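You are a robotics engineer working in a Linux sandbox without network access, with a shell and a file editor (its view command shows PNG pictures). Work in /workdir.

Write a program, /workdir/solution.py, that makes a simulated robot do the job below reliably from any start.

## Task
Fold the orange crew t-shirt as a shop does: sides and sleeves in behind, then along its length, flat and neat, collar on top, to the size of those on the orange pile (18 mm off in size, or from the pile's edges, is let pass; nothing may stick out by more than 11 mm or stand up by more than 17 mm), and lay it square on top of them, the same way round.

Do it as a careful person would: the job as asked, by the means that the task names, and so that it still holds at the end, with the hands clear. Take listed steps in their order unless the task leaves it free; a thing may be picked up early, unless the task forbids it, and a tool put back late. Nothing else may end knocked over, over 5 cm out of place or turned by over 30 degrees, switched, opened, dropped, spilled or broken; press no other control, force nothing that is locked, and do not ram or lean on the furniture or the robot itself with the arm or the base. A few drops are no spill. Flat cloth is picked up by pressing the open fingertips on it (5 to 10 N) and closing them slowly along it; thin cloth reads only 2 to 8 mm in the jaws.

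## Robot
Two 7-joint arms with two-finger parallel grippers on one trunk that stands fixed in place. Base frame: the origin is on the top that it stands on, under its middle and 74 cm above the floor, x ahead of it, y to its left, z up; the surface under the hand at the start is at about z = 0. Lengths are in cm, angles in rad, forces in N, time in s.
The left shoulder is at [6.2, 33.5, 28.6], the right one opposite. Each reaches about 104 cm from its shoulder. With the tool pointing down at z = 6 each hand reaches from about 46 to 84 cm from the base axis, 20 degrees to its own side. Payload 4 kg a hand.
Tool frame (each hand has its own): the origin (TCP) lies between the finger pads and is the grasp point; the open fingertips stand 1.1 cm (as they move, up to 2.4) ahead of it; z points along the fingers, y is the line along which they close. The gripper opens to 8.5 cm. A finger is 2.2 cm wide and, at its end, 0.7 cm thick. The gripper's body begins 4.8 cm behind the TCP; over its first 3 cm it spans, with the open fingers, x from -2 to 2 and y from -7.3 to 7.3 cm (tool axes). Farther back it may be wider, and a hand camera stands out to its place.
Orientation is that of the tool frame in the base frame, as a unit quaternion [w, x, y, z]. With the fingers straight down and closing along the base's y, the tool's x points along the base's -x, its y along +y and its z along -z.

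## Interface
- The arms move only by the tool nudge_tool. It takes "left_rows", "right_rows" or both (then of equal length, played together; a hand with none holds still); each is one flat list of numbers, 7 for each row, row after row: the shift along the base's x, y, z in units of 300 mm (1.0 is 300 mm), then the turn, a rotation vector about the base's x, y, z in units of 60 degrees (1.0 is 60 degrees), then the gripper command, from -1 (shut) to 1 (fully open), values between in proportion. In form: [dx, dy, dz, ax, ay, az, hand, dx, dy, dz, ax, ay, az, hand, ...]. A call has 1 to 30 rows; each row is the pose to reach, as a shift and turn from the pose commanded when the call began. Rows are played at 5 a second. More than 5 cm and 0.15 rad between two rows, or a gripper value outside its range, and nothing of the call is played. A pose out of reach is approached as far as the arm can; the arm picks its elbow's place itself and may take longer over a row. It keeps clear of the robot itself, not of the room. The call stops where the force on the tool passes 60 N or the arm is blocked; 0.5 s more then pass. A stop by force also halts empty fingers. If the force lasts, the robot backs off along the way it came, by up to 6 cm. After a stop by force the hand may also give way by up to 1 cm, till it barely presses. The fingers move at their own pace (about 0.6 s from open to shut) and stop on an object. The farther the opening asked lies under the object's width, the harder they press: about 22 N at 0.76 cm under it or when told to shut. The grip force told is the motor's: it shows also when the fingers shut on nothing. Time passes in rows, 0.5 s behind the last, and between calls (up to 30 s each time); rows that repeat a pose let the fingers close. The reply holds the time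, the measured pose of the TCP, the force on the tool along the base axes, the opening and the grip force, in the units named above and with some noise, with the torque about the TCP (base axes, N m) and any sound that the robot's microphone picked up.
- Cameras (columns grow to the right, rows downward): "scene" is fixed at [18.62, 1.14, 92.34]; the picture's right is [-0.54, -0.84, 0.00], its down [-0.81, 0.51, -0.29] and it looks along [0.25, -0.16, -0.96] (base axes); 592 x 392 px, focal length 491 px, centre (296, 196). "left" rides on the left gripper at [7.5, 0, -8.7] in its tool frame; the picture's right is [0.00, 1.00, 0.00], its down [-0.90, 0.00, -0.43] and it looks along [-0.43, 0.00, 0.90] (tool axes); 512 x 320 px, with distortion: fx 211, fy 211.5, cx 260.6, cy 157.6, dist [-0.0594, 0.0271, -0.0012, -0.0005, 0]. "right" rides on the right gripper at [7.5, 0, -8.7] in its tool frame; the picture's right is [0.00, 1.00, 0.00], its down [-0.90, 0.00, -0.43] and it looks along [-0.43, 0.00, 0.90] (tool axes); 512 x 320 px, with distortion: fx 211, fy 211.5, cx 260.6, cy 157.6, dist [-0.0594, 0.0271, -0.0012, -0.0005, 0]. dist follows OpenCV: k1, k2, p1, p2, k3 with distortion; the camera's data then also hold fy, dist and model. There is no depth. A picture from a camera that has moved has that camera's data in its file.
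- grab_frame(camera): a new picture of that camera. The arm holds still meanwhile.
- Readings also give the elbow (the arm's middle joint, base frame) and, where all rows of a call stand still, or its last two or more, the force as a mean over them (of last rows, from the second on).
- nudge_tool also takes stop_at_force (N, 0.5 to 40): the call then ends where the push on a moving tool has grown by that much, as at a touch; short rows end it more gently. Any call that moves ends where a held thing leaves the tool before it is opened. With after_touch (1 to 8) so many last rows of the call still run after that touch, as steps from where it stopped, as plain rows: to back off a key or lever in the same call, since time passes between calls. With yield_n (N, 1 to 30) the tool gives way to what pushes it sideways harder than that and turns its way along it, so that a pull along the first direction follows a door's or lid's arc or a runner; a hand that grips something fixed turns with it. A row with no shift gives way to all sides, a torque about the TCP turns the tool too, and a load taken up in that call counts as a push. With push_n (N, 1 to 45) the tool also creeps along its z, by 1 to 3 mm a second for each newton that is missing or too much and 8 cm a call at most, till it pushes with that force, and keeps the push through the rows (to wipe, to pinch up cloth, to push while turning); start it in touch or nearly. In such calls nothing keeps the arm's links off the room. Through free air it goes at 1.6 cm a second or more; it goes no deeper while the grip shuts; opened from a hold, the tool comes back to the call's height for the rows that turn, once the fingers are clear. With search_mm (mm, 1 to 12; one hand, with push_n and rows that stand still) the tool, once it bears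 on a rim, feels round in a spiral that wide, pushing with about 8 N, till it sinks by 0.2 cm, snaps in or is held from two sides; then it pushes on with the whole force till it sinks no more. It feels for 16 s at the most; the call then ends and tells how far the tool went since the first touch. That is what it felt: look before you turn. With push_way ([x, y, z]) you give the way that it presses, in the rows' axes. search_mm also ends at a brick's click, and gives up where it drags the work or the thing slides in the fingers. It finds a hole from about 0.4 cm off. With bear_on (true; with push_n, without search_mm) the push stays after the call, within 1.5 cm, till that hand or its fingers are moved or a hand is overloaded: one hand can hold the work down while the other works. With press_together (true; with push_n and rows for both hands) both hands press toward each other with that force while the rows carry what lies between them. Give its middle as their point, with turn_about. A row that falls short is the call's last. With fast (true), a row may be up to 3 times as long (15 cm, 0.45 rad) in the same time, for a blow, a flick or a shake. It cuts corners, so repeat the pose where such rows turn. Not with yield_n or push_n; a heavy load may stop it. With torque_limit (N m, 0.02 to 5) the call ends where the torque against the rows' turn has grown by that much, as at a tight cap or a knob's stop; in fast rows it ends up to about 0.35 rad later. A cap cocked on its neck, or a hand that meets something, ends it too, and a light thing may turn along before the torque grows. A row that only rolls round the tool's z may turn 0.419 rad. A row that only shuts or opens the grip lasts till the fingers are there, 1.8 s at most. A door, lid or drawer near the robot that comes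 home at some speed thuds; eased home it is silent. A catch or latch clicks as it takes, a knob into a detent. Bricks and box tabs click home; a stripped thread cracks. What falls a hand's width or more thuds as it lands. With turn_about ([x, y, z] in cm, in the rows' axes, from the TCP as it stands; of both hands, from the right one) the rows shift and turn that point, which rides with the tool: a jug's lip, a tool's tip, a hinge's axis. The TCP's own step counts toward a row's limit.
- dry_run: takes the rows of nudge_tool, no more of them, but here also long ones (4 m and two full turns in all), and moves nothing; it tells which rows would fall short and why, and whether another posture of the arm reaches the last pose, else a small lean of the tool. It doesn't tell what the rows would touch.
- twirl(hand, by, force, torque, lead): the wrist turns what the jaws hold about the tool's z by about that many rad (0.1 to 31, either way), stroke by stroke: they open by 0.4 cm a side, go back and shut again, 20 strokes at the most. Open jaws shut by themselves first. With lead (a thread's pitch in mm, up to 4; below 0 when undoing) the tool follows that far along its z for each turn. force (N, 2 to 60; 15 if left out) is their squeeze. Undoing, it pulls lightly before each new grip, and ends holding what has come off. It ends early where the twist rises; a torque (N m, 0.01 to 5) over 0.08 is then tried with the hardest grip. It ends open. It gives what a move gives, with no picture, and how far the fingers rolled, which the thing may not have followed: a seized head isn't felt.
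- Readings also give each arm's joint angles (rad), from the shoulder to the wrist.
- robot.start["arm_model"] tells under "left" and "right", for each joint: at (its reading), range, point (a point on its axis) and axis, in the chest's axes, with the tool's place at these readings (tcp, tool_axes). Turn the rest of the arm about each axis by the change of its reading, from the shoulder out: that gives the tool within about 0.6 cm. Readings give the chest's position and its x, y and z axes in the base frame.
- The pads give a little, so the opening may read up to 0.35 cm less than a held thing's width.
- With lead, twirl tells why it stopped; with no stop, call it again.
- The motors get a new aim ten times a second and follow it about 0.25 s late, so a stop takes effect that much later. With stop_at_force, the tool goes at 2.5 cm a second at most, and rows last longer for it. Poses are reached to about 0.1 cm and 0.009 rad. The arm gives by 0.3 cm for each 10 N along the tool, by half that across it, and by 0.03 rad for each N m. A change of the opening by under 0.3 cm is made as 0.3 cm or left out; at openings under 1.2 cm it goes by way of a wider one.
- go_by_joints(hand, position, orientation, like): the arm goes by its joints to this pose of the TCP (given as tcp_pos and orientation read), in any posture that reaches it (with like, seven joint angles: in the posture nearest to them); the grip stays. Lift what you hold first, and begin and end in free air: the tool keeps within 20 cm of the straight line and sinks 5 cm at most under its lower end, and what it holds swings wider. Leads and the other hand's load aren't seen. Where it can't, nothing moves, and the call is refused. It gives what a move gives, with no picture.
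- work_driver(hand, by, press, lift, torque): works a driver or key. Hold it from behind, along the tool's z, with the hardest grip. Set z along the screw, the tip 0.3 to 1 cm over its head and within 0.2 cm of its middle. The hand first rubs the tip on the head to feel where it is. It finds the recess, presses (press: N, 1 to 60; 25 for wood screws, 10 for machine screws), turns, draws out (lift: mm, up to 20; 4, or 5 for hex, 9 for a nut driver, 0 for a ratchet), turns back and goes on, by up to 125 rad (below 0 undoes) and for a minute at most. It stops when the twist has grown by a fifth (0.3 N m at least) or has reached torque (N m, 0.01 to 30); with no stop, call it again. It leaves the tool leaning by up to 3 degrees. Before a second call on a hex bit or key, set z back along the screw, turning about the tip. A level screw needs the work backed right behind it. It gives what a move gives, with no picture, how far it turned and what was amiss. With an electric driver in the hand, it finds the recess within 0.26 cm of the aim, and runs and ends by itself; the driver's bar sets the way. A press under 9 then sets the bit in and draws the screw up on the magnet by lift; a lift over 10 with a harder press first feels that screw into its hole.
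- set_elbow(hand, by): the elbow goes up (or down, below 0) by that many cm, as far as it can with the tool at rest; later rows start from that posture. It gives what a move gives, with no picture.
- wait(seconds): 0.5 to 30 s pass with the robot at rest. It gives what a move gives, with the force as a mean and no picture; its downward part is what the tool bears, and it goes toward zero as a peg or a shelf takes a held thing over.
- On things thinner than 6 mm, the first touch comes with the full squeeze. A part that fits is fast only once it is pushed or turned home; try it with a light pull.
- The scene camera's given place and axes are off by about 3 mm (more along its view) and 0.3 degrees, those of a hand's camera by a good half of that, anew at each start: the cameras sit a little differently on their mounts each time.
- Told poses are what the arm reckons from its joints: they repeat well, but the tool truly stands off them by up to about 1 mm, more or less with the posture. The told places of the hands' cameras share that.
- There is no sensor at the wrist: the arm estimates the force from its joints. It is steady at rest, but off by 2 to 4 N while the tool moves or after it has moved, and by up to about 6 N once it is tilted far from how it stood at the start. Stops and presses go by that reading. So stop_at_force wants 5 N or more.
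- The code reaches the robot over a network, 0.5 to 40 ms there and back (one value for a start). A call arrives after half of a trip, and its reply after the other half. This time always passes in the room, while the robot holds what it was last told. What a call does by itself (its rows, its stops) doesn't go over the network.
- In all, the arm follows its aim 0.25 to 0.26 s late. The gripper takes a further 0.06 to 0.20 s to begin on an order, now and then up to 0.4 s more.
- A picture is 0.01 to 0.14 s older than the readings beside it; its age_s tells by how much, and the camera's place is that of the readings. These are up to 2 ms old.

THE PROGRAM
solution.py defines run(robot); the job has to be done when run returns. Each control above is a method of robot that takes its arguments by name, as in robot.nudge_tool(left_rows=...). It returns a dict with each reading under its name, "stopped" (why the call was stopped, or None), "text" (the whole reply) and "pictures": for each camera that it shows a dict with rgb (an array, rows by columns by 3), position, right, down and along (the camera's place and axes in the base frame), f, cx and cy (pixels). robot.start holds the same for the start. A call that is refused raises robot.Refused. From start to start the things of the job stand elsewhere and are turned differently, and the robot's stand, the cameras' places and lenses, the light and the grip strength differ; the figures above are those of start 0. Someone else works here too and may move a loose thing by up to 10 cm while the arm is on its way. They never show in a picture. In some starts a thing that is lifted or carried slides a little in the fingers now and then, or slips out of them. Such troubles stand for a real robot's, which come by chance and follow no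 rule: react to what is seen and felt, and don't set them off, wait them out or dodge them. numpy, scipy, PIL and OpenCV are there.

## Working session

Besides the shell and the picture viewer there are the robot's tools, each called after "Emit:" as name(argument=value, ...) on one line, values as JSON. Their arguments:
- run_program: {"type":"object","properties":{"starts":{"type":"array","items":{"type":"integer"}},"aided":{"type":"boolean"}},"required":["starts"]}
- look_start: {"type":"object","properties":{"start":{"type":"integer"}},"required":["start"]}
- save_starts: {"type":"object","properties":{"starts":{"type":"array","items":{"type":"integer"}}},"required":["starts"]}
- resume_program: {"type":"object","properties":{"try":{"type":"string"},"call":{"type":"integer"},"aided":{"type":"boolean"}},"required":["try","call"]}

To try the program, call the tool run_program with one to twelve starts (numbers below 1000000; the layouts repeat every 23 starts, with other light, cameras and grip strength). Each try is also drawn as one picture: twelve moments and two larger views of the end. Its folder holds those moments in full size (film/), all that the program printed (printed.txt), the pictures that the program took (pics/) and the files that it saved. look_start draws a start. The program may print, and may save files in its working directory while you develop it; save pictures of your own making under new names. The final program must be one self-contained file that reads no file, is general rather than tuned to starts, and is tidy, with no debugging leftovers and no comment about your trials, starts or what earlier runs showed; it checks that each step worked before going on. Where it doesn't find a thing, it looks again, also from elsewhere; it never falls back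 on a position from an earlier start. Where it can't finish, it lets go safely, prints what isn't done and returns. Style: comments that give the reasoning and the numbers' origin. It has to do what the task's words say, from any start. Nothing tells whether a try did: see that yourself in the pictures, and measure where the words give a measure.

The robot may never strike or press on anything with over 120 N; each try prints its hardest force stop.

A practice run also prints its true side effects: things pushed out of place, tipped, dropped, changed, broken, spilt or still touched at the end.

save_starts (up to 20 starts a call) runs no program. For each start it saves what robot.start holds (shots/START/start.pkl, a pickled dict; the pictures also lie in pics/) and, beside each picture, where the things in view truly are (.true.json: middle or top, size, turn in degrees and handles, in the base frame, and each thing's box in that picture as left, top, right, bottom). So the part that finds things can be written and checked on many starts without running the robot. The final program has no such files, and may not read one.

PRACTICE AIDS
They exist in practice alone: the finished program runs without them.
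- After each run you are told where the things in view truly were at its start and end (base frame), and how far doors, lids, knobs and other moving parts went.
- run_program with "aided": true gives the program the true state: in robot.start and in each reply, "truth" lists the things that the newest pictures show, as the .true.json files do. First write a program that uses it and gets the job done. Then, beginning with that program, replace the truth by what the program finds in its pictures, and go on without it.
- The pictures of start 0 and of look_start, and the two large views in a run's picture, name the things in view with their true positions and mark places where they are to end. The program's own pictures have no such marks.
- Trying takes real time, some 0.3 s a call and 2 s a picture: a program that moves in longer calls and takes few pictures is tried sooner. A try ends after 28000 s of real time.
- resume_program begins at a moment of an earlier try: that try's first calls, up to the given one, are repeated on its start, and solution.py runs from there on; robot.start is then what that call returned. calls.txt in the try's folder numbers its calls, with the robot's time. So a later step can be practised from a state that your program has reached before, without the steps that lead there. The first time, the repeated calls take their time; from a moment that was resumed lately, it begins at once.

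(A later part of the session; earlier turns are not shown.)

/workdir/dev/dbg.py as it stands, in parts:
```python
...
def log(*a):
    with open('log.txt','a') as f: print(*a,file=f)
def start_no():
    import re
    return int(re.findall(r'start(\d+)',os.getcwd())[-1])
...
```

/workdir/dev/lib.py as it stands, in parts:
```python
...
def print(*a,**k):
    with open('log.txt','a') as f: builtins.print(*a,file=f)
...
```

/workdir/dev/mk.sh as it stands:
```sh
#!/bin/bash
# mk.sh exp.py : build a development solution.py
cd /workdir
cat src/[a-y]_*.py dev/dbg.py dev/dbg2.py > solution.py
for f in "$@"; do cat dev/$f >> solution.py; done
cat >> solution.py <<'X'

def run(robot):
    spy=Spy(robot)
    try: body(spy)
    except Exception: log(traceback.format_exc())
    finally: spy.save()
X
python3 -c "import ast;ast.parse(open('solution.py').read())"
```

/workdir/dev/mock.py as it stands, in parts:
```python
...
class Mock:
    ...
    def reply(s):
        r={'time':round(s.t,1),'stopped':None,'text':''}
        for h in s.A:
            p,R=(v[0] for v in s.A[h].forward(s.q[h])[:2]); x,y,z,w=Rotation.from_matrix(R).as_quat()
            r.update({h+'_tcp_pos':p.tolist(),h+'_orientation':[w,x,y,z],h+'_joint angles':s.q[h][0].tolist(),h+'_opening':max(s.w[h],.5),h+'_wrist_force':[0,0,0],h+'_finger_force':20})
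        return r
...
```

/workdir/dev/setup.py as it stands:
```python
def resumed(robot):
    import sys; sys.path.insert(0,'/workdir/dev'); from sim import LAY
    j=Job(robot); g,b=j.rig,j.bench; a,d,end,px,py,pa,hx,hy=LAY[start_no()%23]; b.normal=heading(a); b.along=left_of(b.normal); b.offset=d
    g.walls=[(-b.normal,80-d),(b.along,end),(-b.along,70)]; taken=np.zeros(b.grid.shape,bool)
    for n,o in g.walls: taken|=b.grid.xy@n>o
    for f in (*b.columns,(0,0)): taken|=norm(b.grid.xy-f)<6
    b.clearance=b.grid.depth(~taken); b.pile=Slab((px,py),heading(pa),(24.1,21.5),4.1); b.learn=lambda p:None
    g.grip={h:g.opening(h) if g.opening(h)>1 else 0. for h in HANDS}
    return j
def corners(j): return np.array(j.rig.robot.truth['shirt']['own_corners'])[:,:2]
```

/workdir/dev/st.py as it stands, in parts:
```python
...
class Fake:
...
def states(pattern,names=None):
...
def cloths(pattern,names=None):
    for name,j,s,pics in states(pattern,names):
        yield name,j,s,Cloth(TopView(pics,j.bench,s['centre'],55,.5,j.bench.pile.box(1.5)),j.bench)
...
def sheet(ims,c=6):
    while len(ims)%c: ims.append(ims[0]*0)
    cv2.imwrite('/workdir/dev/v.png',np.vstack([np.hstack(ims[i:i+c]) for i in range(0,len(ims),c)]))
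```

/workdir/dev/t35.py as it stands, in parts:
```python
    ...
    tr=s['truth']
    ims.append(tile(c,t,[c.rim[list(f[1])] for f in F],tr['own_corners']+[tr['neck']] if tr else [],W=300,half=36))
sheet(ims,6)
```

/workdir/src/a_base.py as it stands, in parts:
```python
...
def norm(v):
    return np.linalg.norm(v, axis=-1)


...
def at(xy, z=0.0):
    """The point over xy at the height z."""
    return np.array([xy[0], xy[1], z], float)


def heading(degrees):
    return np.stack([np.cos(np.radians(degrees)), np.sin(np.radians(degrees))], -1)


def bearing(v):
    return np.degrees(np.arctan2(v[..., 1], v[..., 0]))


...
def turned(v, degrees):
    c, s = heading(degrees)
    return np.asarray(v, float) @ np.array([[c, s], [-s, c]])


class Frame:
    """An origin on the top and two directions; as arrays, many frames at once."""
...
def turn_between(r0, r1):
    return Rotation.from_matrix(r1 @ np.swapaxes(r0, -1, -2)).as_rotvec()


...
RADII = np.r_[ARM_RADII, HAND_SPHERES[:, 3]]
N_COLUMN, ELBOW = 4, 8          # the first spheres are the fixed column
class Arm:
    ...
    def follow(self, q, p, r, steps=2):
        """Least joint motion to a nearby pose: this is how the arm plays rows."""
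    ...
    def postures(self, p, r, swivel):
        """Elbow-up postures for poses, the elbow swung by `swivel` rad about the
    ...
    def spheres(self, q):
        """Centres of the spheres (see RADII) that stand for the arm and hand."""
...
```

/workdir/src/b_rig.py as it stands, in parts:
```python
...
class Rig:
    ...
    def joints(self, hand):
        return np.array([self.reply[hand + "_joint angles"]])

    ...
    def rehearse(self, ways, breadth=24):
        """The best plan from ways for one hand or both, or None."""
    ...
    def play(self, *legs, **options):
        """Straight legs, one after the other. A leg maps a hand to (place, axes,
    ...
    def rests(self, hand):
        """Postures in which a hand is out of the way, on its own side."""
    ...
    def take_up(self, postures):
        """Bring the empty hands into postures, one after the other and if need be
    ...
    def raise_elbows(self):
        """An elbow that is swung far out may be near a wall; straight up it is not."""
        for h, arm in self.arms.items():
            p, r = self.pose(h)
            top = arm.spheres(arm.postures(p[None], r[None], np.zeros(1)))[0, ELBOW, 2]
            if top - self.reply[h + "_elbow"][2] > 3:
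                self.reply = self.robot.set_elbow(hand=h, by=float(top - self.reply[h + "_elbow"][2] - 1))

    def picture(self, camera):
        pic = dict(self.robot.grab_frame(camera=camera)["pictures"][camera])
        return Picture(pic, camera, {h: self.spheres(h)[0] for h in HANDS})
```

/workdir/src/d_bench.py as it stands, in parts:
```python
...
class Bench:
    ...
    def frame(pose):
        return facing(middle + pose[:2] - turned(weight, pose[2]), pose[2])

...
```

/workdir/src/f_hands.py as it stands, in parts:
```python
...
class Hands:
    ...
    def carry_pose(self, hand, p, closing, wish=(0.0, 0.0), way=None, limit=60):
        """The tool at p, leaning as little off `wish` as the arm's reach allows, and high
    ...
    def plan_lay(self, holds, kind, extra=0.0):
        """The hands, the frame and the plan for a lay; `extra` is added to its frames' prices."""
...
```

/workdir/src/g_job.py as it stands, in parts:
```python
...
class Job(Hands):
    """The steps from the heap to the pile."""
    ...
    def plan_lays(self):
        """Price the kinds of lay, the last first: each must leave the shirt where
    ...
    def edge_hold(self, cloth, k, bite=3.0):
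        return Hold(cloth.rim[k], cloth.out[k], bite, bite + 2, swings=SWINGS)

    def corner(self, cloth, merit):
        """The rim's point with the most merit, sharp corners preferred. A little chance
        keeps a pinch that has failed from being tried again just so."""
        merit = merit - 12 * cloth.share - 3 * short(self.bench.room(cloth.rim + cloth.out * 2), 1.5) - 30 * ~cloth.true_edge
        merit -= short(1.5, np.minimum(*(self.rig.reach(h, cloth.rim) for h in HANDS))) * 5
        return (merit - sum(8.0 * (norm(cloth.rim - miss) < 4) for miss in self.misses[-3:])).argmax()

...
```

```bash
cd /workdir; cat dev/sim.py; cat dev/t36.py; cat dev/lg.sh; cat dev/tt.py; cat dev/st.py
```

```text
# sim.py layouts : run solution.py on the kinematic mock with drawn pictures
import sys,os,time; sys.path.insert(0,'/workdir/dev')
from mock import Mock
import numpy as np,cv2,json
from scipy.spatial.transform import Rotation
LAY={0:(0,59,63,31.6,28.5,23,42,-2),1:(0,53.5,58,32,29,-30,33,-17),2:(-45,38.4,119,68.1,52.4,-54,52,32),3:(0,48.6,63,31.2,30,5,27,-8),4:(-45,38.4,82,46.7,35,-27,20,-4),5:(-45,38.4,119,75,51,-36,55,28),6:(0,48.6,48,29,21,6,27,-27),7:(-45,38.4,107,70.7,48.5,-40,42,21),8:(0,38.6,123,15,86,6,17,58),9:(-45,33.4,98,51.9,40.8,-71,36,14),10:(-45,43.5,108,69.5,47.1,-12,38,12),11:(-45,33.4,106,53,46,-28,41,15),12:(-45,43.5,113,72,53,-50,48,19),13:(-45,33.4,115,60,53.3,-52,52,23),14:(0,58.6,104,35.8,67.7,17,40,40),15:(-45,38.4,102,54.4,37.1,-66,37,11),16:(-45,33.4,117,67.7,53.9,-37,47,30),17:(-45,33.4,117,72,58,-36,56,38),18:(0,53.6,48,24.3,13.8,1,31,-23),19:(0,53.6,68,34.4,38.7,-23,32,3),20:(-45,38.4,112,66.6,41.2,-19,47,24),21:(-45,38.4,83,43.6,28.3,-71,27,0),22:(-45,38.4,112,67.5,50.9,-30,46,12)}
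class Sim(Mock):
    def __init__(s,ns,L):
        super().__init__(ns,L,Sim.draw); a,s.d,s.end,px,py,pa,hx,hy=LAY[L]; H=ns['heading']; s.n=H(a); s.pile=ns['Slab']((px,py),H(pa),(23.7,21.5),4.1)
        s.poly=np.array([hx,hy])+H(np.arange(0,360,40))*np.array([13,9,10,9,11,9,10,8,9])[:,None]; s.slab=None; s.z=0; s.rays={}
    def set_elbow(s,hand,by):
        p,R=s.A[hand].forward(s.q[hand])[:2]; s.q[hand]=s.A[hand].postures(p,R,np.array([.2])); return s.reply()
    def reply(s):
        r=super().reply()
        for h in s.A: r[h+'_elbow']=s.A[h].forward(s.q[h])[2][0,3].tolist()
        return r
    def draw(s,cam):
        d=dict(s.start['pictures'][cam]); ns=s.ns
        if cam!='scene':
            p,R=(v[0] for v in s.A[cam].forward(s.q[cam])[:2])
            d.update(position=p+R@[7.5,0,-8.7],right=R@[0,1,0],down=R@[-.902,0,-.432],along=R@[-.432,0,.902],dist=[0]*5)
        h,w=d['rgb'].shape[:2]; v,u=np.mgrid[:h,:w]
        ray=((u-d['cx'])/d['f'])[...,None]*d['right']+((v-d['cy'])/d.get('fy',d['f']))[...,None]*d['down']+d['along']; e=np.array(d['position'])
        hit=lambda z:e[:2]+ray[...,:2]*((z-e[2])/np.minimum(ray[...,2],-1e-2))[...,None]
        xy=hit(0); im=np.zeros((h,w,3),'f4'); im[:]=(190,152,108); dep=s.d-xy@s.n
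        im[dep<0]=(185,136,93); im[(dep>82)|(xy@ns['left_of'](s.n)>s.end)]=(150,135,125)
        def slab(S,z):
            im[S.distance(hit(z-1.7 if z>3 else .5))<0]=(205,105,58); k=ns['print_pattern'](S.local(hit(z-.6)))[...,None]; im[:]=im*(1-k)+k*np.array([235,215,200])
        slab(s.pile,4.1)
        if s.poly is not None:
            m=np.zeros((1000,1000),'u1'); cv2.fillPoly(m,[np.round((s.poly[:,::-1]+100)*4).astype('i4')],1); i=np.clip(np.round((hit(.5)+100)*4),0,999).astype(int)
            im[m[i[...,0],i[...,1]]>0]=(205,105,58)
        if s.slab is not None: slab(s.slab,s.slab.top)
        if getattr(s,'marks',None) is not None: k=ns['print_pattern'](s.marks.local(hit(.5)))[...,None]; im[:]=im*(1-k)+k*np.array([235,215,200])
        d['rgb']=im.astype('u1'); return d
def go(L):
    os.makedirs(f'/tmp/mock_start{L}',exist_ok=True); os.chdir(f'/tmp/mock_start{L}'); os.system('rm -f *')
    ns={}; exec(compile(open('/workdir/solution.py').read(),'solution.py','exec'),ns); m=Sim(ns,L); J=ns['Job']
    def hook(name,f):
        if not hasattr(J,name): return
        old=getattr(J,name)
        def new(self,*a,**k):
            r=old(self,*a,**k); f(r,self,*a); return r
        setattr(J,name,new)
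    exec(open('/workdir/dev/hooks.py').read(),{**ns,'hook':hook,'m':m})
    t=time.time(); ns['run'](m)
    L_=open('log.txt').readlines(); pat=sys.argv[2].split(',') if len(sys.argv)>2 else ['NOTE lay']
    return f'== {L} {time.time()-t:.0f}s\n'+''.join(l[:220].rstrip()+'\n' for l in L_ if any(p in l for p in pat))+(''.join(L_[-3:-2]) if any('Traceback' in l for l in L_) else '')
if __name__=='__main__':
    from multiprocessing import Pool
    Ls=range(23) if sys.argv[1]=='all' else [int(x) for x in sys.argv[1].split(',')]
    with Pool(2) as p:
        for r in p.imap(go,Ls): print(r,end='',flush=True)
import glob,re,sys,numpy as np,ast
for d in sorted(x for p in sys.argv[1:] for x in glob.glob('/workdir/runs/'+p)):
    L=open(d+'/log.txt').read().split('\n')
    for i,l in enumerate(L):
        if l.startswith('NOTE tuck'):
            m=re.match(r"NOTE tuck (\[.*?\]) (\[.*?\]) (-?\d+) (\d+) ([\d.]+)",l); o=np.array(eval(m[2])); a=np.radians(float(m[3])); e=np.array([[np.cos(a),np.sin(a)],[-np.sin(a),np.cos(a)]])
            pre=[x for x in L[:i] if ' pic[' in x][-1]; j=next((k for k in range(i,len(L)) if L[k].startswith('SEE')),None)
            if j is None: continue
            pass; post=[x for x in L[:j] if ' pic[' in x][-1]
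            def P(x):
                m2=re.search(r"(\[\[.*\]\]) (\[.*\]) ([\d.]+) ([\d.]+)",x); p=np.array(eval(m2[1])+[eval(m2[2])]); return np.c_[(p[:,:2]-o)@e.T,p[:,2]].round(1),m2[4]
            a0,_=P(pre); a1,top=P(post); op=[re.findall(r' o([\d.]+)',x) for x in L[i:j] if 'nudge' in x]
            pk=[x for x in L[j:j+8] if x.startswith('NOTE packet')]
            call=re.match(r'#(\d+)',pre)[1]
            print(d[14:],'@',call,'lead',m[4],'cost',m[5],'open',op[-2],'top',top,pk[0][12:95] if pk else '')
            print('    before',a0[:4].tolist()); lead=int(m[4]); fold=24.2-lead-24
            print('    after ',(a1-[fold,0,0]).round(1).tolist())
#!/bin/bash
# lg.sh run [pattern]
for d in /workdir/runs/$1*; do s=${d##*start}; echo "== ${d##*/} L$((s%23))"; grep -E "${2:-NOTE|SEE|LEN|SIDE|FIT|WID|STAY|Trouble|Error|WHY|^no|END}" $d/log.txt | sed 's/ cpu [0-9]*//' | cut -c1-${W:-170}; done
# tt.py cols size glob... : sheet of top views (cropped about the middle by CROP)
import sys,glob,cv2,numpy as np,os,re
c,W=int(sys.argv[1]),int(sys.argv[2]); k=float(os.environ.get('CROP',1))
key=lambda f:[int(x) for x in re.findall(r'\d+',f)]
fs=sorted({f for g in sys.argv[3:] for f in glob.glob('/workdir/runs/'+g)},key=key); ims=[]
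for f in fs:
    a=cv2.imread(f); h,w=a.shape[:2]; a=a[int(h*(1-k)/2):int(h*(1+k)/2),int(w*(1-k)/2):int(w*(1+k)/2)]
    s=W/max(a.shape[:2]); a=cv2.resize(a,None,fx=s,fy=s,interpolation=cv2.INTER_AREA)[:W,:W]; im=np.zeros((W,W,3),'u1'); im[:a.shape[0],:a.shape[1]]=a
    d=f.split('/')[-2]; t=f"{d[:3]}s{d.split('start')[1]}L{key(d)[1]%23} {f.split('/')[-1][:-4].replace('top_','')}"
    cv2.putText(im,t,(3,13),0,.45,(0,0,0),3); cv2.putText(im,t,(3,13),0,.45,(0,255,255),1); ims.append(im)
while len(ims)%c: ims.append(ims[0]*0)
cv2.imwrite('/workdir/dev/v.png',np.vstack([np.hstack(ims[i:i+c]) for i in range(0,len(ims),c)]))
# load recorded states as Cloth objects
import sys,glob,pickle,os,re,numpy as np,cv2
sys.path.insert(0,'/workdir/dev')
import builtins
ns={}; exec(compile(''.join(open(f).read() for f in sorted(glob.glob('/workdir/src/[a-y]_*.py')))+open('/workdir/dev/dbg.py').read()+open('/workdir/dev/dbg2.py').read(),'src','exec'),ns)
globals().update({k:v for k,v in ns.items() if k[0]!='_'})
class Fake:
    def __init__(s,n): s.start=pickle.load(open(f'/workdir/shots/{n%23}/start.pkl','rb'))
def states(pattern,names=None):
    for d in sorted(x for p in pattern.split(',') for x in glob.glob('/workdir/runs/'+p)):
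        if not os.path.exists(d+'/states.pkl'): continue
        S=pickle.load(open(d+'/states.pkl','rb')); P=pickle.load(open(d+'/pics.pkl','rb')); n=int(d.split('start')[-1])
        for k,s in enumerate(S):
            if names and not any(s['name'].startswith(x) for x in names): continue
            j=Job(Fake(n)); b=j.bench; p=s['pile']; b.pile=Slab(p['centre'],p['along'],p['size'],p['top']); b.normal=s['normal']; b.along=left_of(b.normal); b.offset=s['offset']; b.clearance=s['clearance']; j.rig.walls=s['walls']; b.colours=s['colours']
            pics=[Picture(P[i][2],P[i][1],{h:j.rig.arms[h].spheres(np.array([P[i][2]['joints'][h]]))[0] for h in HANDS}) for i in s['pics']]
            yield f"{d.split('/')[-1][:3]}s{n}.{k}{s['name']}",j,s,pics
def cloths(pattern,names=None):
    for name,j,s,pics in states(pattern,names):
        yield name,j,s,Cloth(TopView(pics,j.bench,s['centre'],55,.5,j.bench.pile.box(1.5)),j.bench)
def tile(c,name,lines=(),marks=(),W=330,half=38,view=None,centre=None):
    v=view or c.view; g=v.grid; centre=c.centre if centre is None else centre; rgb=np.pad(mosaic(v),((200,200),(200,200),(0,0))); i=((centre-g.low)/g.cell).astype(int)+200; n=int(half/g.cell)
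    im=cv2.resize(rgb[i[0]-n:i[0]+n,i[1]-n:i[1]+n][::-1,::-1,::-1].astype('u1'),(W,W),interpolation=cv2.INTER_AREA if W<2*n else cv2.INTER_CUBIC); c0=g.low+(i-200-.5)*g.cell
    px=lambda p:(int(round(W/2-(p[1]-c0[1])*W/2/half)),int(round(W/2-(p[0]-c0[0])*W/2/half)))
    for k,l in enumerate(lines): cv2.polylines(im,[np.array([px(p) for p in l])],False,[(0,255,0),(255,255,0),(255,0,255)][k%3],1)
    for k,p in enumerate(marks): cv2.circle(im,px(p),3,(255,0,0),-1); cv2.putText(im,str(k),px(p),0,.45,(255,255,255),1)
    for r,t in enumerate(name.split('\n')): cv2.putText(im,t,(3,13+15*r),0,.45,(0,0,0),3); cv2.putText(im,t,(3,13+15*r),0,.45,(0,255,255),1)
    return im
def sheet(ims,c=6):
    while len(ims)%c: ims.append(ims[0]*0)
    cv2.imwrite('/workdir/dev/v.png',np.vstack([np.hstack(ims[i:i+c]) for i in range(0,len(ims),c)]))
```

```bash
cd /workdir; ls runs/088_start564/film runs/088_start564/pics | head -40 | tr '\n' ' '; ls shots/12 shots/12/pics; cat shots/12/pics/*scene.true.json | python3 -c "
import json,sys
d=json.load(sys.stdin)
for t in (d if isinstance(d,list) else d.get('things',d)): print(t if not isinstance(t,dict) else {k:v for k,v in t.items() if k in('name','centre','size','yaw','top_z')})"
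```

```text
runs/088_start564/film: 00_0s.png 01_61s.png 02_87s.png 03_117s.png 04_151s.png 05_190s.png 06_229s.png 07_299s.png 08_377s.png 09_471s.png 10_582s.png 11_699s.png  runs/088_start564/pics: 000_left.json 000_left.png 000_right.json 000_right.png 000_scene.json 000_scene.png 006_left.json 006_left.png 007_right.json 007_right.png 010_left.json 010_left.png 012_left.json 012_left.png 016_left.json 016_left.png 017_right.json 017_right.png 021_left.json 021_left.png 035_left.json 035_left.png 036_right.json 036_right.png 040_left.json shots/12:
pics
start.pkl

shots/12/pics:
000_left.json
000_left.png
000_left.true.json
000_right.json
000_right.png
000_right.true.json
000_scene.json
000_scene.png
000_scene.true.json
{'name': 'orange crew t-shirt', 'centre': [48.2, 19.3, 3.0], 'top_z': 8.8}
```

View /workdir/runs/088_start564/film.png

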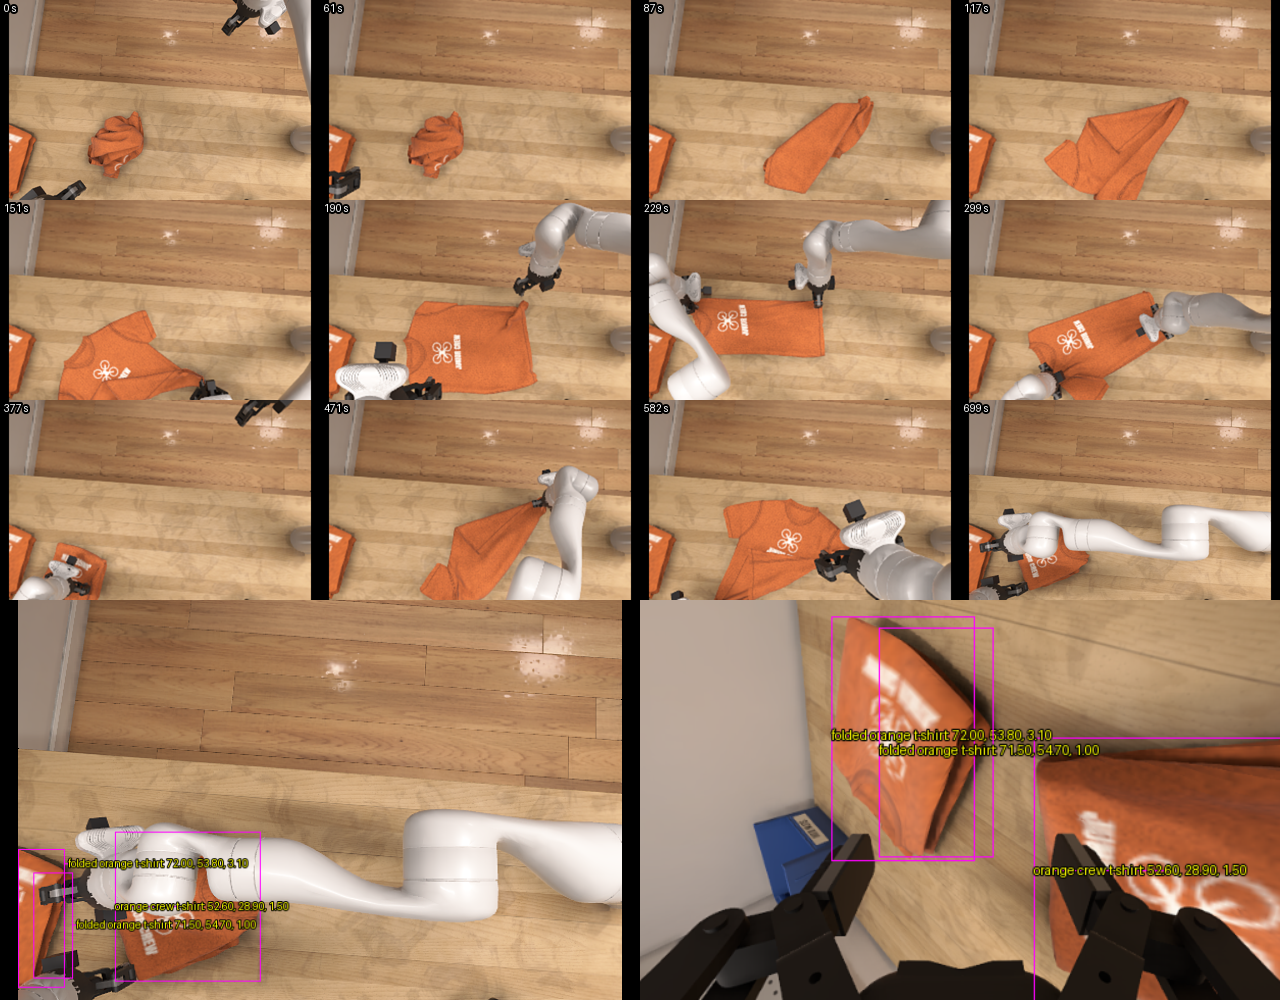

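```bash
cd /workdir; export OMP_NUM_THREADS=1; grep -E "NOTE lay" runs/088_start564/log.txt | head -3; grep -E "NOTE lay" runs/088_start559/log.txt | head -4; sed -n 52,60p runs/088_start564/log.txt | cut -c1-200
cat > dev/t37.py <<'X'
from st import *
for run,k in (('088_start564',2),('088_start559',3)):
    name,j,s,c=list(cloths(run))[k] if 0 else next(x for i,x in enumerate(cloths(run)) if i==k)
    print(name,[(n.round(2),round(o,1)) for n,o in j.rig.walls],j.bench.offset)
    os.chdir('/tmp'); j.rig.block=j.bench.pile
    j.plan_lays(); j.last=j.lane; j.tries=[j.lane]*2
    far=None
    t=np.array(s['truth']['own_corners'])[:,:2]
    a=c.corner(c,.3*norm(c.rim-c.centre)); b=c.corner(c,norm(c.rim-c.rim[a]))
    p=j.plan_lay([j.edge_hold(c,x) for x in(a,b)],j.diagonal)
    print(p.frame.origin,bearing(p.frame.first),p.cost)
    arm=j.rig.arms['left']; q=p.postures['left'][None]; P=p.poses['left']
    for (p0,r0),(p1,r1) in zip(P,P[1:]):
        for f in np.linspace(.1,1,10): q=arm.follow(q,(p0+(p1-p0)*f)[None],(Rotation.from_rotvec(turn_between(r0,r1)*f).as_matrix()@r0)[None],3)
        S=arm.spheres(q)[0]; print(p1.round(0),'elbow',S[ELBOW].round(0),'wrist',S[12].round(0),'gap',[round(float((o-S[4:,:2]@n-RADII[4:]).min()),1) for n,o in j.rig.walls],q.round(2))
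X
cd dev; timeout 500 python3 t37.py
```

```text
NOTE lay ('left',) [34.0, -20.0] 0 -90 64 0.06 0.03 0.02 cpu 99
NOTE lay ('left',) [34.0, -20.0] 0 -90 64 0.05 0.03 0.02 cpu 100
NOTE lay ('left', 'right') [32.0, 30.0] 60 150 40 0.47 0.41 0.25 cpu 102
NOTE lay ('left',) [28.0, -16.0] -10 -100 64 0.07 0.04 0.02 cpu 102
NOTE lay ('left',) [28.0, -16.0] -10 -100 64 0.06 0.04 0.02 cpu 103
NOTE lay ('left',) [28.0, -16.0] -10 -100 64 0.06 0.04 0.02 cpu 104
NOTE lay ('left', 'right') [30.0, 28.0] 70 160 40 0.79 0.54 0.39 cpu 106
NOTE length 54.73 cpu 100
NOTE lay ('left', 'right') [32.0, 30.0] 60 150 40 0.47 0.41 0.25 cpu 102
#43 go_by  t=127.8 real=6 l:[51.4, 30.8, 11.1] F[-0.1, -1.3, -0.1] o8.53 
#44 go_by  t=131.6 real=4 r:[34.0, -20.2, 11.1] F[-0.3, 0.1, 0.5] o8.53 
#45 pic[12] left  [[36.0, 9.4, 1.7], [34.1, -21.2, 1.1], [25.7, 17.5, 0.9], [50.8, 31.8, 0.6]] [26.6, 26.5, 0.2] 0.58 4.4
#46 pic[13] right  [[36.0, 9.4, 1.7], [34.1, -21.2, 1.1], [25.7, 17.5, 0.9], [50.8, 31.8, 0.6]] [26.6, 26.5, 0.2] 0.58 4.4
#47 nudge  t=133.3 real=7 l:[51.4, 30.8, 2.4] F[-1.0, 0.0, 3.4] o5.05 r:[33.8, -20.9, 2.4] F[-0.7, -0.8, 3.8] o5.08 
#48 nudge  t=135.4 real=27 l:[49.9, 29.2, 2.7] F[0.9, 0.8, 8.1] o0.31 r:[34.7, -18.8, 2.7] F[-1.5, -2.5, 9.0] o0.37 
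#49 nudge  t=138.3 real=30 l:[78.8, 31.0, 38.0] F[-1.5, -1.3, 0.2] o0.28 r:[54.7, -10.7, 38.0] F[0.1, -0.2, -0.5] o0.4 
088s564.2lane [(array([-0.72,  0.69]), np.float64(50.5)), (array([0.69, 0.72]), np.float64(117.0)), (array([-0.69, -0.72]), np.float64(45.6))] 43.808451914645715Traceback (most recent call last):
  File "/workdir/dev/t37.py", line 9, in <module>
    a=c.corner(c,.3*norm(c.rim-c.centre)); b=c.corner(c,norm(c.rim-c.rim[a]))
      ^^^^^^^^
AttributeError: 'Cloth' object has no attribute 'corner'. Did you mean: 'corners'?
```

```bash
cd /workdir/dev; export OMP_NUM_THREADS=1; sed -i 's/a=c.corner(c,/a=j.corner(c,/; s/b=c.corner(c,/b=j.corner(c,/' t37.py; timeout 550 python3 t37.py; cat > t38.py <<'X'
import glob,pickle,numpy as np
for d in sorted(glob.glob('/workdir/runs/088*')):
    S=pickle.load(open(d+'/states.pkl','rb')); n=int(d.split('start')[-1])
    print(n%23,round(S[0]['offset'],1),[[round(float(o),1) for _,o in s['walls']] for s in (S[0],S[2],S[-1])])
X
python3 t38.py
```

```text
088s564.2lane [(array([-0.72,  0.69]), np.float64(50.5)), (array([0.69, 0.72]), np.float64(117.0)), (array([-0.69, -0.72]), np.float64(45.6))] 43.808451914645715
[32. 24.] -109.99999999999999 0.4941460795895536
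[51. 31.  2.] elbow [34. 32. 60.] wrist [51. 31. 33.] gap [30.6, 52.5, 72.5] [[ 0.05  0.74  0.    1.83 -0.    0.57  0.73]]
[50. 29. 10.] elbow [28. 32. 64.] wrist [50. 29. 41.] gap [29.8, 54.8, 71.6] [[ 0.09  0.56  0.    1.83 -0.    0.74  0.69]]
[64. 31. 27.] elbow [33. 32. 61.] wrist [64. 31. 58.] gap [30.3, 43.6, 72.3] [[ 0.04  0.7   0.01  0.98 -0.01  1.47  0.75]]
[78. 33. 38.] elbow [33. 37. 60.] wrist [64. 38. 65.] gap [29.7, 33.4, 72.9] [[-0.11  0.71 -0.06  0.7  -0.16  1.28  0.88]]
[76. 37. 28.] elbow [38. 37. 56.] wrist [69. 39. 58.] gap [30.3, 31.8, 73.5] [[-0.1   0.86 -0.01  0.64 -0.09  1.42  0.9 ]]
[59. 43. 16.] elbow [27. 40. 64.] wrist [52. 45. 47.] gap [28.3, 39.2, 72.5] [[-0.29  0.56 -0.06  1.62 -0.12  0.8   1.12]]
[41. 49.  4.] elbow [16. 57. 61.] wrist [29. 53. 33.] gap [16.6, 47.2, 73.2] [[-1.14  0.69 -0.58  2.29 -0.29  0.03  1.81]]
[41. 49.  3.] elbow [17. 59. 60.] wrist [29. 53. 32.] gap [16.3, 47.2, 73.4] [[-1.14  0.73 -0.57  2.3  -0.29 -0.01  1.82]]
[37. 51.  5.] elbow [17. 54. 63.] wrist [28. 54. 34.] gap [19.2, 48.6, 72.7] [[-1.07  0.6  -0.43  2.3  -0.28  0.13  1.8 ]]
[37. 51. 14.] elbow [13. 44. 69.] wrist [30. 53. 44.] gap [23.3, 48.5, 70.8] [[-0.97  0.32 -0.33  2.18 -0.24  0.53  1.67]]
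088s559.3lane [(array([-0.73,  0.68]), np.float64(40.3)), (array([0.68, 0.73]), np.float64(105.3)), (array([-0.68, -0.73]), np.float64(47.1))] 39.26906809177747
[30. 28.] -109.99999999999999 0.857656975952396
[32. 33.  2.] elbow [31. 17. 58.] wrist [38. 34. 33.] gap [22.8, 49.5, 71.6] [[ 0.6   0.79  0.91  2.31 -0.92  0.77 -2.3 ]]
[32. 30. 10.] elbow [19. 14. 64.] wrist [35. 29. 41.] gap [21.6, 55.1, 65.0] [[ 0.99  0.56  1.2   2.34 -0.67  0.81 -2.62]]
[53. 33. 27.] elbow [26. 18. 63.] wrist [53. 33. 58.] gap [21.8, 39.4, 71.1] [[ 0.68  0.61  1.16  1.48 -0.56  1.42 -2.66]]
[75. 35. 38.] elbow [36. 29. 58.] wrist [64. 39. 67.] gap [21.7, 22.8, 73.9] [[ 0.17  0.8   0.96  0.65 -0.92  1.59 -2.67]]
[74. 41. 28.] elbow [40. 30. 54.] wrist [68. 43. 58.] gap [22.1, 19.6, 74.6] [[ 0.12  0.92  0.96  0.7  -0.87  1.59 -2.57]]
[57. 47. 16.] elbow [33. 27. 60.] wrist [50. 49. 47.] gap [21.5, 26.9, 73.3] [[ 0.25  0.7   0.99  1.67 -0.86  1.08 -1.99]]
[39. 53.  4.] elbow [32. 43. 60.] wrist [27. 57. 33.] gap [15.8, 34.5, 75.3] [[-0.34  0.71  0.73  2.28 -1.47  0.85 -0.77]]
[39. 53.  3.] elbow [33. 47. 58.] wrist [25. 58. 30.] gap [13.2, 34.7, 75.9] [[-0.45  0.78  0.68  2.32 -1.6   0.96 -0.55]]
[35. 55.  5.] elbow [30. 47. 60.] wrist [22. 59. 32.] gap [10.4, 36.2, 75.6] [[-0.5   0.73  0.74  2.34 -1.47  0.96 -0.56]]
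[35. 55. 14.] elbow [25. 35. 66.] wrist [28. 57. 44.] gap [16.4, 35.8, 73.3] [[-0.08  0.45  1.01  2.18 -0.88  0.88 -1.33]]
0 57.7 [[21.5, 60.3, 91.2], [22.3, 60.3, 99.1], [22.9, 60.3, 99.3]]
4 38.7 [[40.4, 80.9, 72.5], [40.7, 81.0, 72.5], [40.9, 81.1, 73.3]]
5 38.6 [[40.1, 120.8, 43.9], [40.6, 120.8, 47.4], [41.1, 120.8, 62.0]]
7 39.3 [[40.0, 105.3, 44.2], [40.3, 105.3, 46.4], [40.5, 105.8, 49.5]]
8 38.1 [[41.9, 122.0, 68.8], [41.9, 122.0, 82.9], [42.2, 122.0, 82.9]]
11 32.6 [[48.0, 106.2, 45.0], [48.6, 106.2, 55.5], [48.9, 106.2, 55.8]]
12 43.8 [[36.3, 117.0, 42.0], [50.5, 117.0, 45.6], [50.5, 117.2, 69.0]]
15 38.7 [[40.7, 100.9, 44.5], [40.7, 100.9, 46.2], [40.7, 100.9, 52.6]]
16 32.2 [[47.9, 116.0, 40.1], [48.6, 116.0, 40.1], [48.6, 116.0, 68.5]]
18 54.2 [[26.4, 47.3, 98.3], [26.4, 47.3, 98.3], [26.6, 47.3, 98.4]]
21 38.4 [[41.8, 81.2, 59.5], [41.8, 81.2, 59.5], [41.8, 81.2, 60.2]]
22 37.4 [[42.6, 111.4, 43.3], [43.2, 111.4, 45.3], [43.3, 112.0, 54.6]]
```

```bash
cd /workdir/dev; export OMP_NUM_THREADS=1; grep -n "pic\[" ../runs/088_start559/log.txt | sed -n 12,18p | cut -c1-60; cat > t39.py <<'X'
from st import *
P=pickle.load(open('/workdir/runs/088_start559/pics.pkl','rb'))
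for i in (15,16): print(P[i][0],P[i][2]['joints'])
P=pickle.load(open('/workdir/runs/088_start564/pics.pkl','rb'))
for i in (12,13): print(P[i][0],P[i][2]['joints'])
j=Job(Fake(12)); print(j.rig.arms['left'].low,j.rig.arms['left'].high)
ims=[cv2.resize(p[2]['rgb'][:,:,::-1],(400,250)) for p in P[:16]]
sheet(ims,4)
X
python3 t39.py
```

```text
50:#42 pic[11] right  [[35.6, 11.1, 0.5], [28.0, -17.9, 1.0]
56:#45 pic[12] left  [[35.6, 11.1, 0.5], [28.0, -17.9, 1.0],
66:#55 pic[13] left  [[35.7, 20.2, 2.7], [31.0, 20.1, 0.1], 
67:#56 pic[14] right  [[35.7, 20.2, 2.7], [31.0, 20.1, 0.1],
73:#59 pic[15] left  [[35.7, 20.2, 2.7], [31.0, 20.1, 0.1], 
74:#60 pic[16] right  [[35.7, 20.2, 2.7], [31.0, 20.1, 0.1],
91:#76 pic[17] left  [[58.0, 1.1, -2.7], [65.5, 32.0, 0.2], 
#59  {'left': [0.508, 0.414, 0.703, 2.227, -0.356, 0.838, 0.298], 'right': [-0.063, 0.454, -0.705, 2.189, 0.304, 0.735, -0.913]}
#60  {'left': [0.508, 0.414, 0.703, 2.227, -0.356, 0.838, 0.298], 'right': [-0.063, 0.454, -0.705, 2.189, 0.304, 0.735, -0.913]}
#45  {'left': [0.031, 0.574, -0.019, 1.766, 0.014, 0.803, 0.733], 'right': [-0.11, 0.422, -0.689, 2.218, 0.457, 0.637, -1.292]}
#46  {'left': [0.031, 0.574, -0.019, 1.766, 0.014, 0.803, 0.733], 'right': [-0.11, 0.422, -0.689, 2.218, 0.457, 0.637, -1.292]}
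[-3.05433 -2.19911 -3.05433  0.03491 -3.05433 -2.04204 -3.05433] [3.05433 2.19911 3.05433 2.53073 3.05433 2.04204 3.05433]
```

View /workdir/dev/v.png

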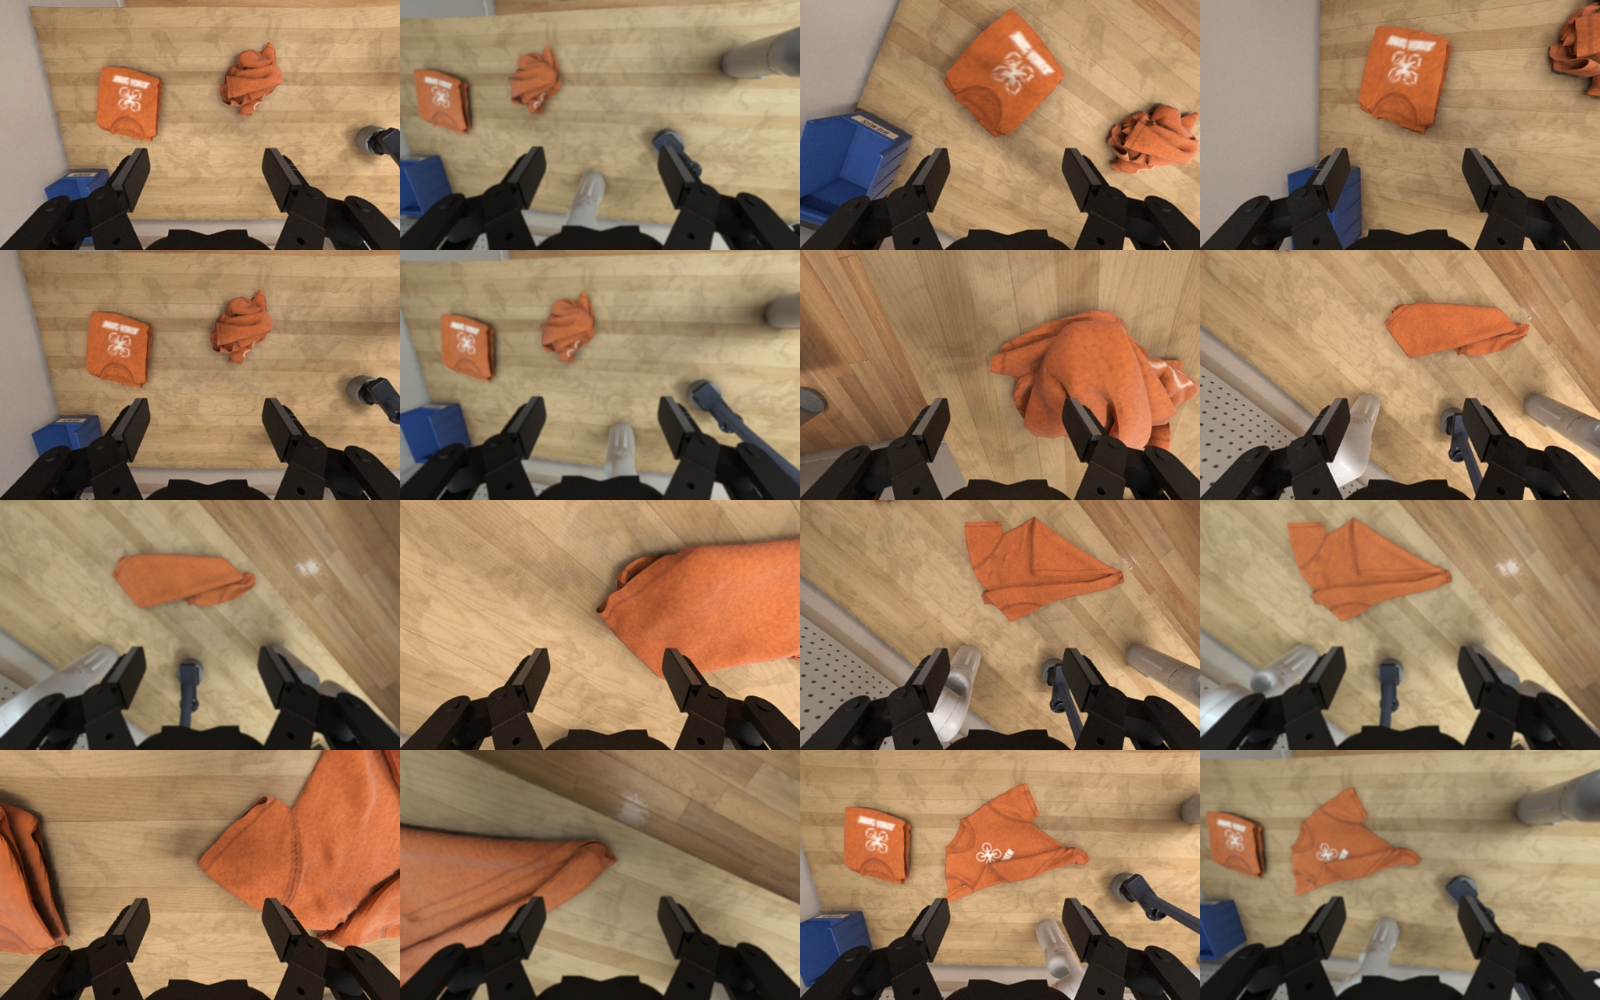

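```bash
cd /workdir; cat > dev/exp20.py <<'X'
def body(robot):
    j=resumed(robot); g=j.rig; arm=g.arms['left']; b=j.bench
    g.raise_elbows()
    if start_no()%23==7:
        q0=np.array([0.508, 0.414, 0.703, 2.227, -0.356, 0.838, 0.298]); fr=Frame((30,28),heading(70),heading(-20)); turn=-20+0
        stops=[((32,30.7,10),None),((54,33,26.6),0),((76.3,38.2,38),0),((73.6,40.5,28.2),0),((56.3,46.8,16.4),12),((38.9+3,52.1-1,5.5),24),((38.9,52.1,3.5),30)]
        turn=70-bearing(np.array([32-30,30.7+15.7]))
    else:
        q0=np.array([0.031, 0.574, -0.019, 1.766, 0.014, 0.803, 0.733]); fr=Frame((32,30),heading(60),heading(-30))
        stops=[((49.9,29.2,10),None),((64,30,26.6),0),((81,35,38),0),((78.4,36.5,28.2),0),((62.4,45.7,16.4),12),((56,49.5,11),17)]
        turn=60-bearing(np.array([49.9-34.7,29.2+18.8]))
    g.take_up({'left':q0,'right':g.rests('right')[4]})
    closing=g.aim['left'][1][:2,1]; q=g.joints('left')
    for k,(p,trail) in enumerate(stops):
        pose=j.carry_pose('left',np.array(p,float),turned(closing,turn*min(k,2)/2),fr.second*(trail or 0),fr.second)
        p0,r0=g.aim['left']
        for part in ((.5,1) if k<4 else (.25,.5,.75,1)):
            goal=(p0+(pose[0]-p0)*part,Rotation.from_rotvec(turn_between(r0,pose[1])*part).as_matrix()@r0)
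            a,ra=g.aim['left']
            for f in np.linspace(.2,1,5): q=arm.follow(q,(a+(goal[0]-a)*f)[None],(Rotation.from_rotvec(turn_between(ra,goal[1])*f).as_matrix()@ra)[None],3)
            st=g.play({'left':goal}); e=np.array(g.reply['left_elbow'])
            log('CMP',g.joints('left')[0].round(2),q[0].round(2),e.round(0),arm.spheres(q)[0,ELBOW].round(0),'gap',round(float(g.walls[0][1]-e[:2]@g.walls[0][0]-5.8),1),st)
            if st or g.walls[0][1]-e[:2]@g.walls[0][0]-5.8<5: break
        else: continue
        break
    g.play({'left':(g.aim['left'][0]+[10,-10,20],)})
    g.take_up({'left':g.rests('left')[5]})
    for pitch in (75,100):
        z=at(-b.normal*np.sin(np.radians(pitch)),-np.cos(np.radians(pitch))); 
        for s in (1,-1):
            y=at(b.along*s); r=np.column_stack([np.cross(y,z),y,z]); plan=g.rehearse({'right':[(0,[(np.array([x,yy,h],float),r)],None) for x in(35,45,55) for yy in(0,10,-10) for h in (45,60)]})
            if plan:
                g.take_up(plan.postures); g.picture('right'); break
X
dev/mk.sh setup.py exp20.py
```

```text
(no output)
```

Emit:
run_program(starts=[559,564], aided=true)

```text
start 559: the program ran to its end; ended at 49 s after 29 calls; force stops 0; side effects: none; picture: runs/089_start559/film.png
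truly, at the start (base frame, cm): orange crew t-shirt middle [42.5, 20.8, 3.0], its own corners (two of the hem, then the upper outer ends) [[44.7, 13.1, 0.2], [45.6, 21.3, 0.5], [50.5, 24.1, 0.1], [37.6, 11.5, 0.1]], the middle of its top edge [39.6, 30.6, 0.9], 18% lying open; folded orange t-shirt middle [70.7, 48.5, 3.1], turned 50.0 degrees; folded orange t-shirt middle [69.3, 48.8, 1.0], turned 47.0 degrees
truly, at the end (base frame, cm): orange crew t-shirt middle [42.5, 20.8, 3.0], its own corners (two of the hem, then the upper outer ends) [[44.7, 13.1, 0.2], [45.6, 21.3, 0.5], [50.5, 24.1, 0.1], [37.6, 11.5, 0.1]], the middle of its top edge [39.6, 30.6, 0.9], 18% lying open

start 564: the program ran to its end; ended at 47 s after 27 calls; force stops 0; side effects: none; picture: runs/089_start564/film.png
truly, at the start (base frame, cm): orange crew t-shirt middle [48.2, 19.3, 3.0], its own corners (two of the hem, then the upper outer ends) [[54.7, 14.5, 0.2], [50.3, 21.5, 0.5], [52.4, 26.8, 0.1], [50.1, 9.0, 0.1]], the middle of its top edge [39.9, 25.2, 0.9], 18% lying open
truly, at the end (base frame, cm): orange crew t-shirt middle [48.2, 19.3, 3.0], its own corners (two of the hem, then the upper outer ends) [[54.7, 14.5, 0.2], [50.3, 21.5, 0.5], [52.4, 26.8, 0.1], [50.1, 9.0, 0.1]], the middle of its top edge [39.9, 25.2, 0.9], 18% lying open
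```

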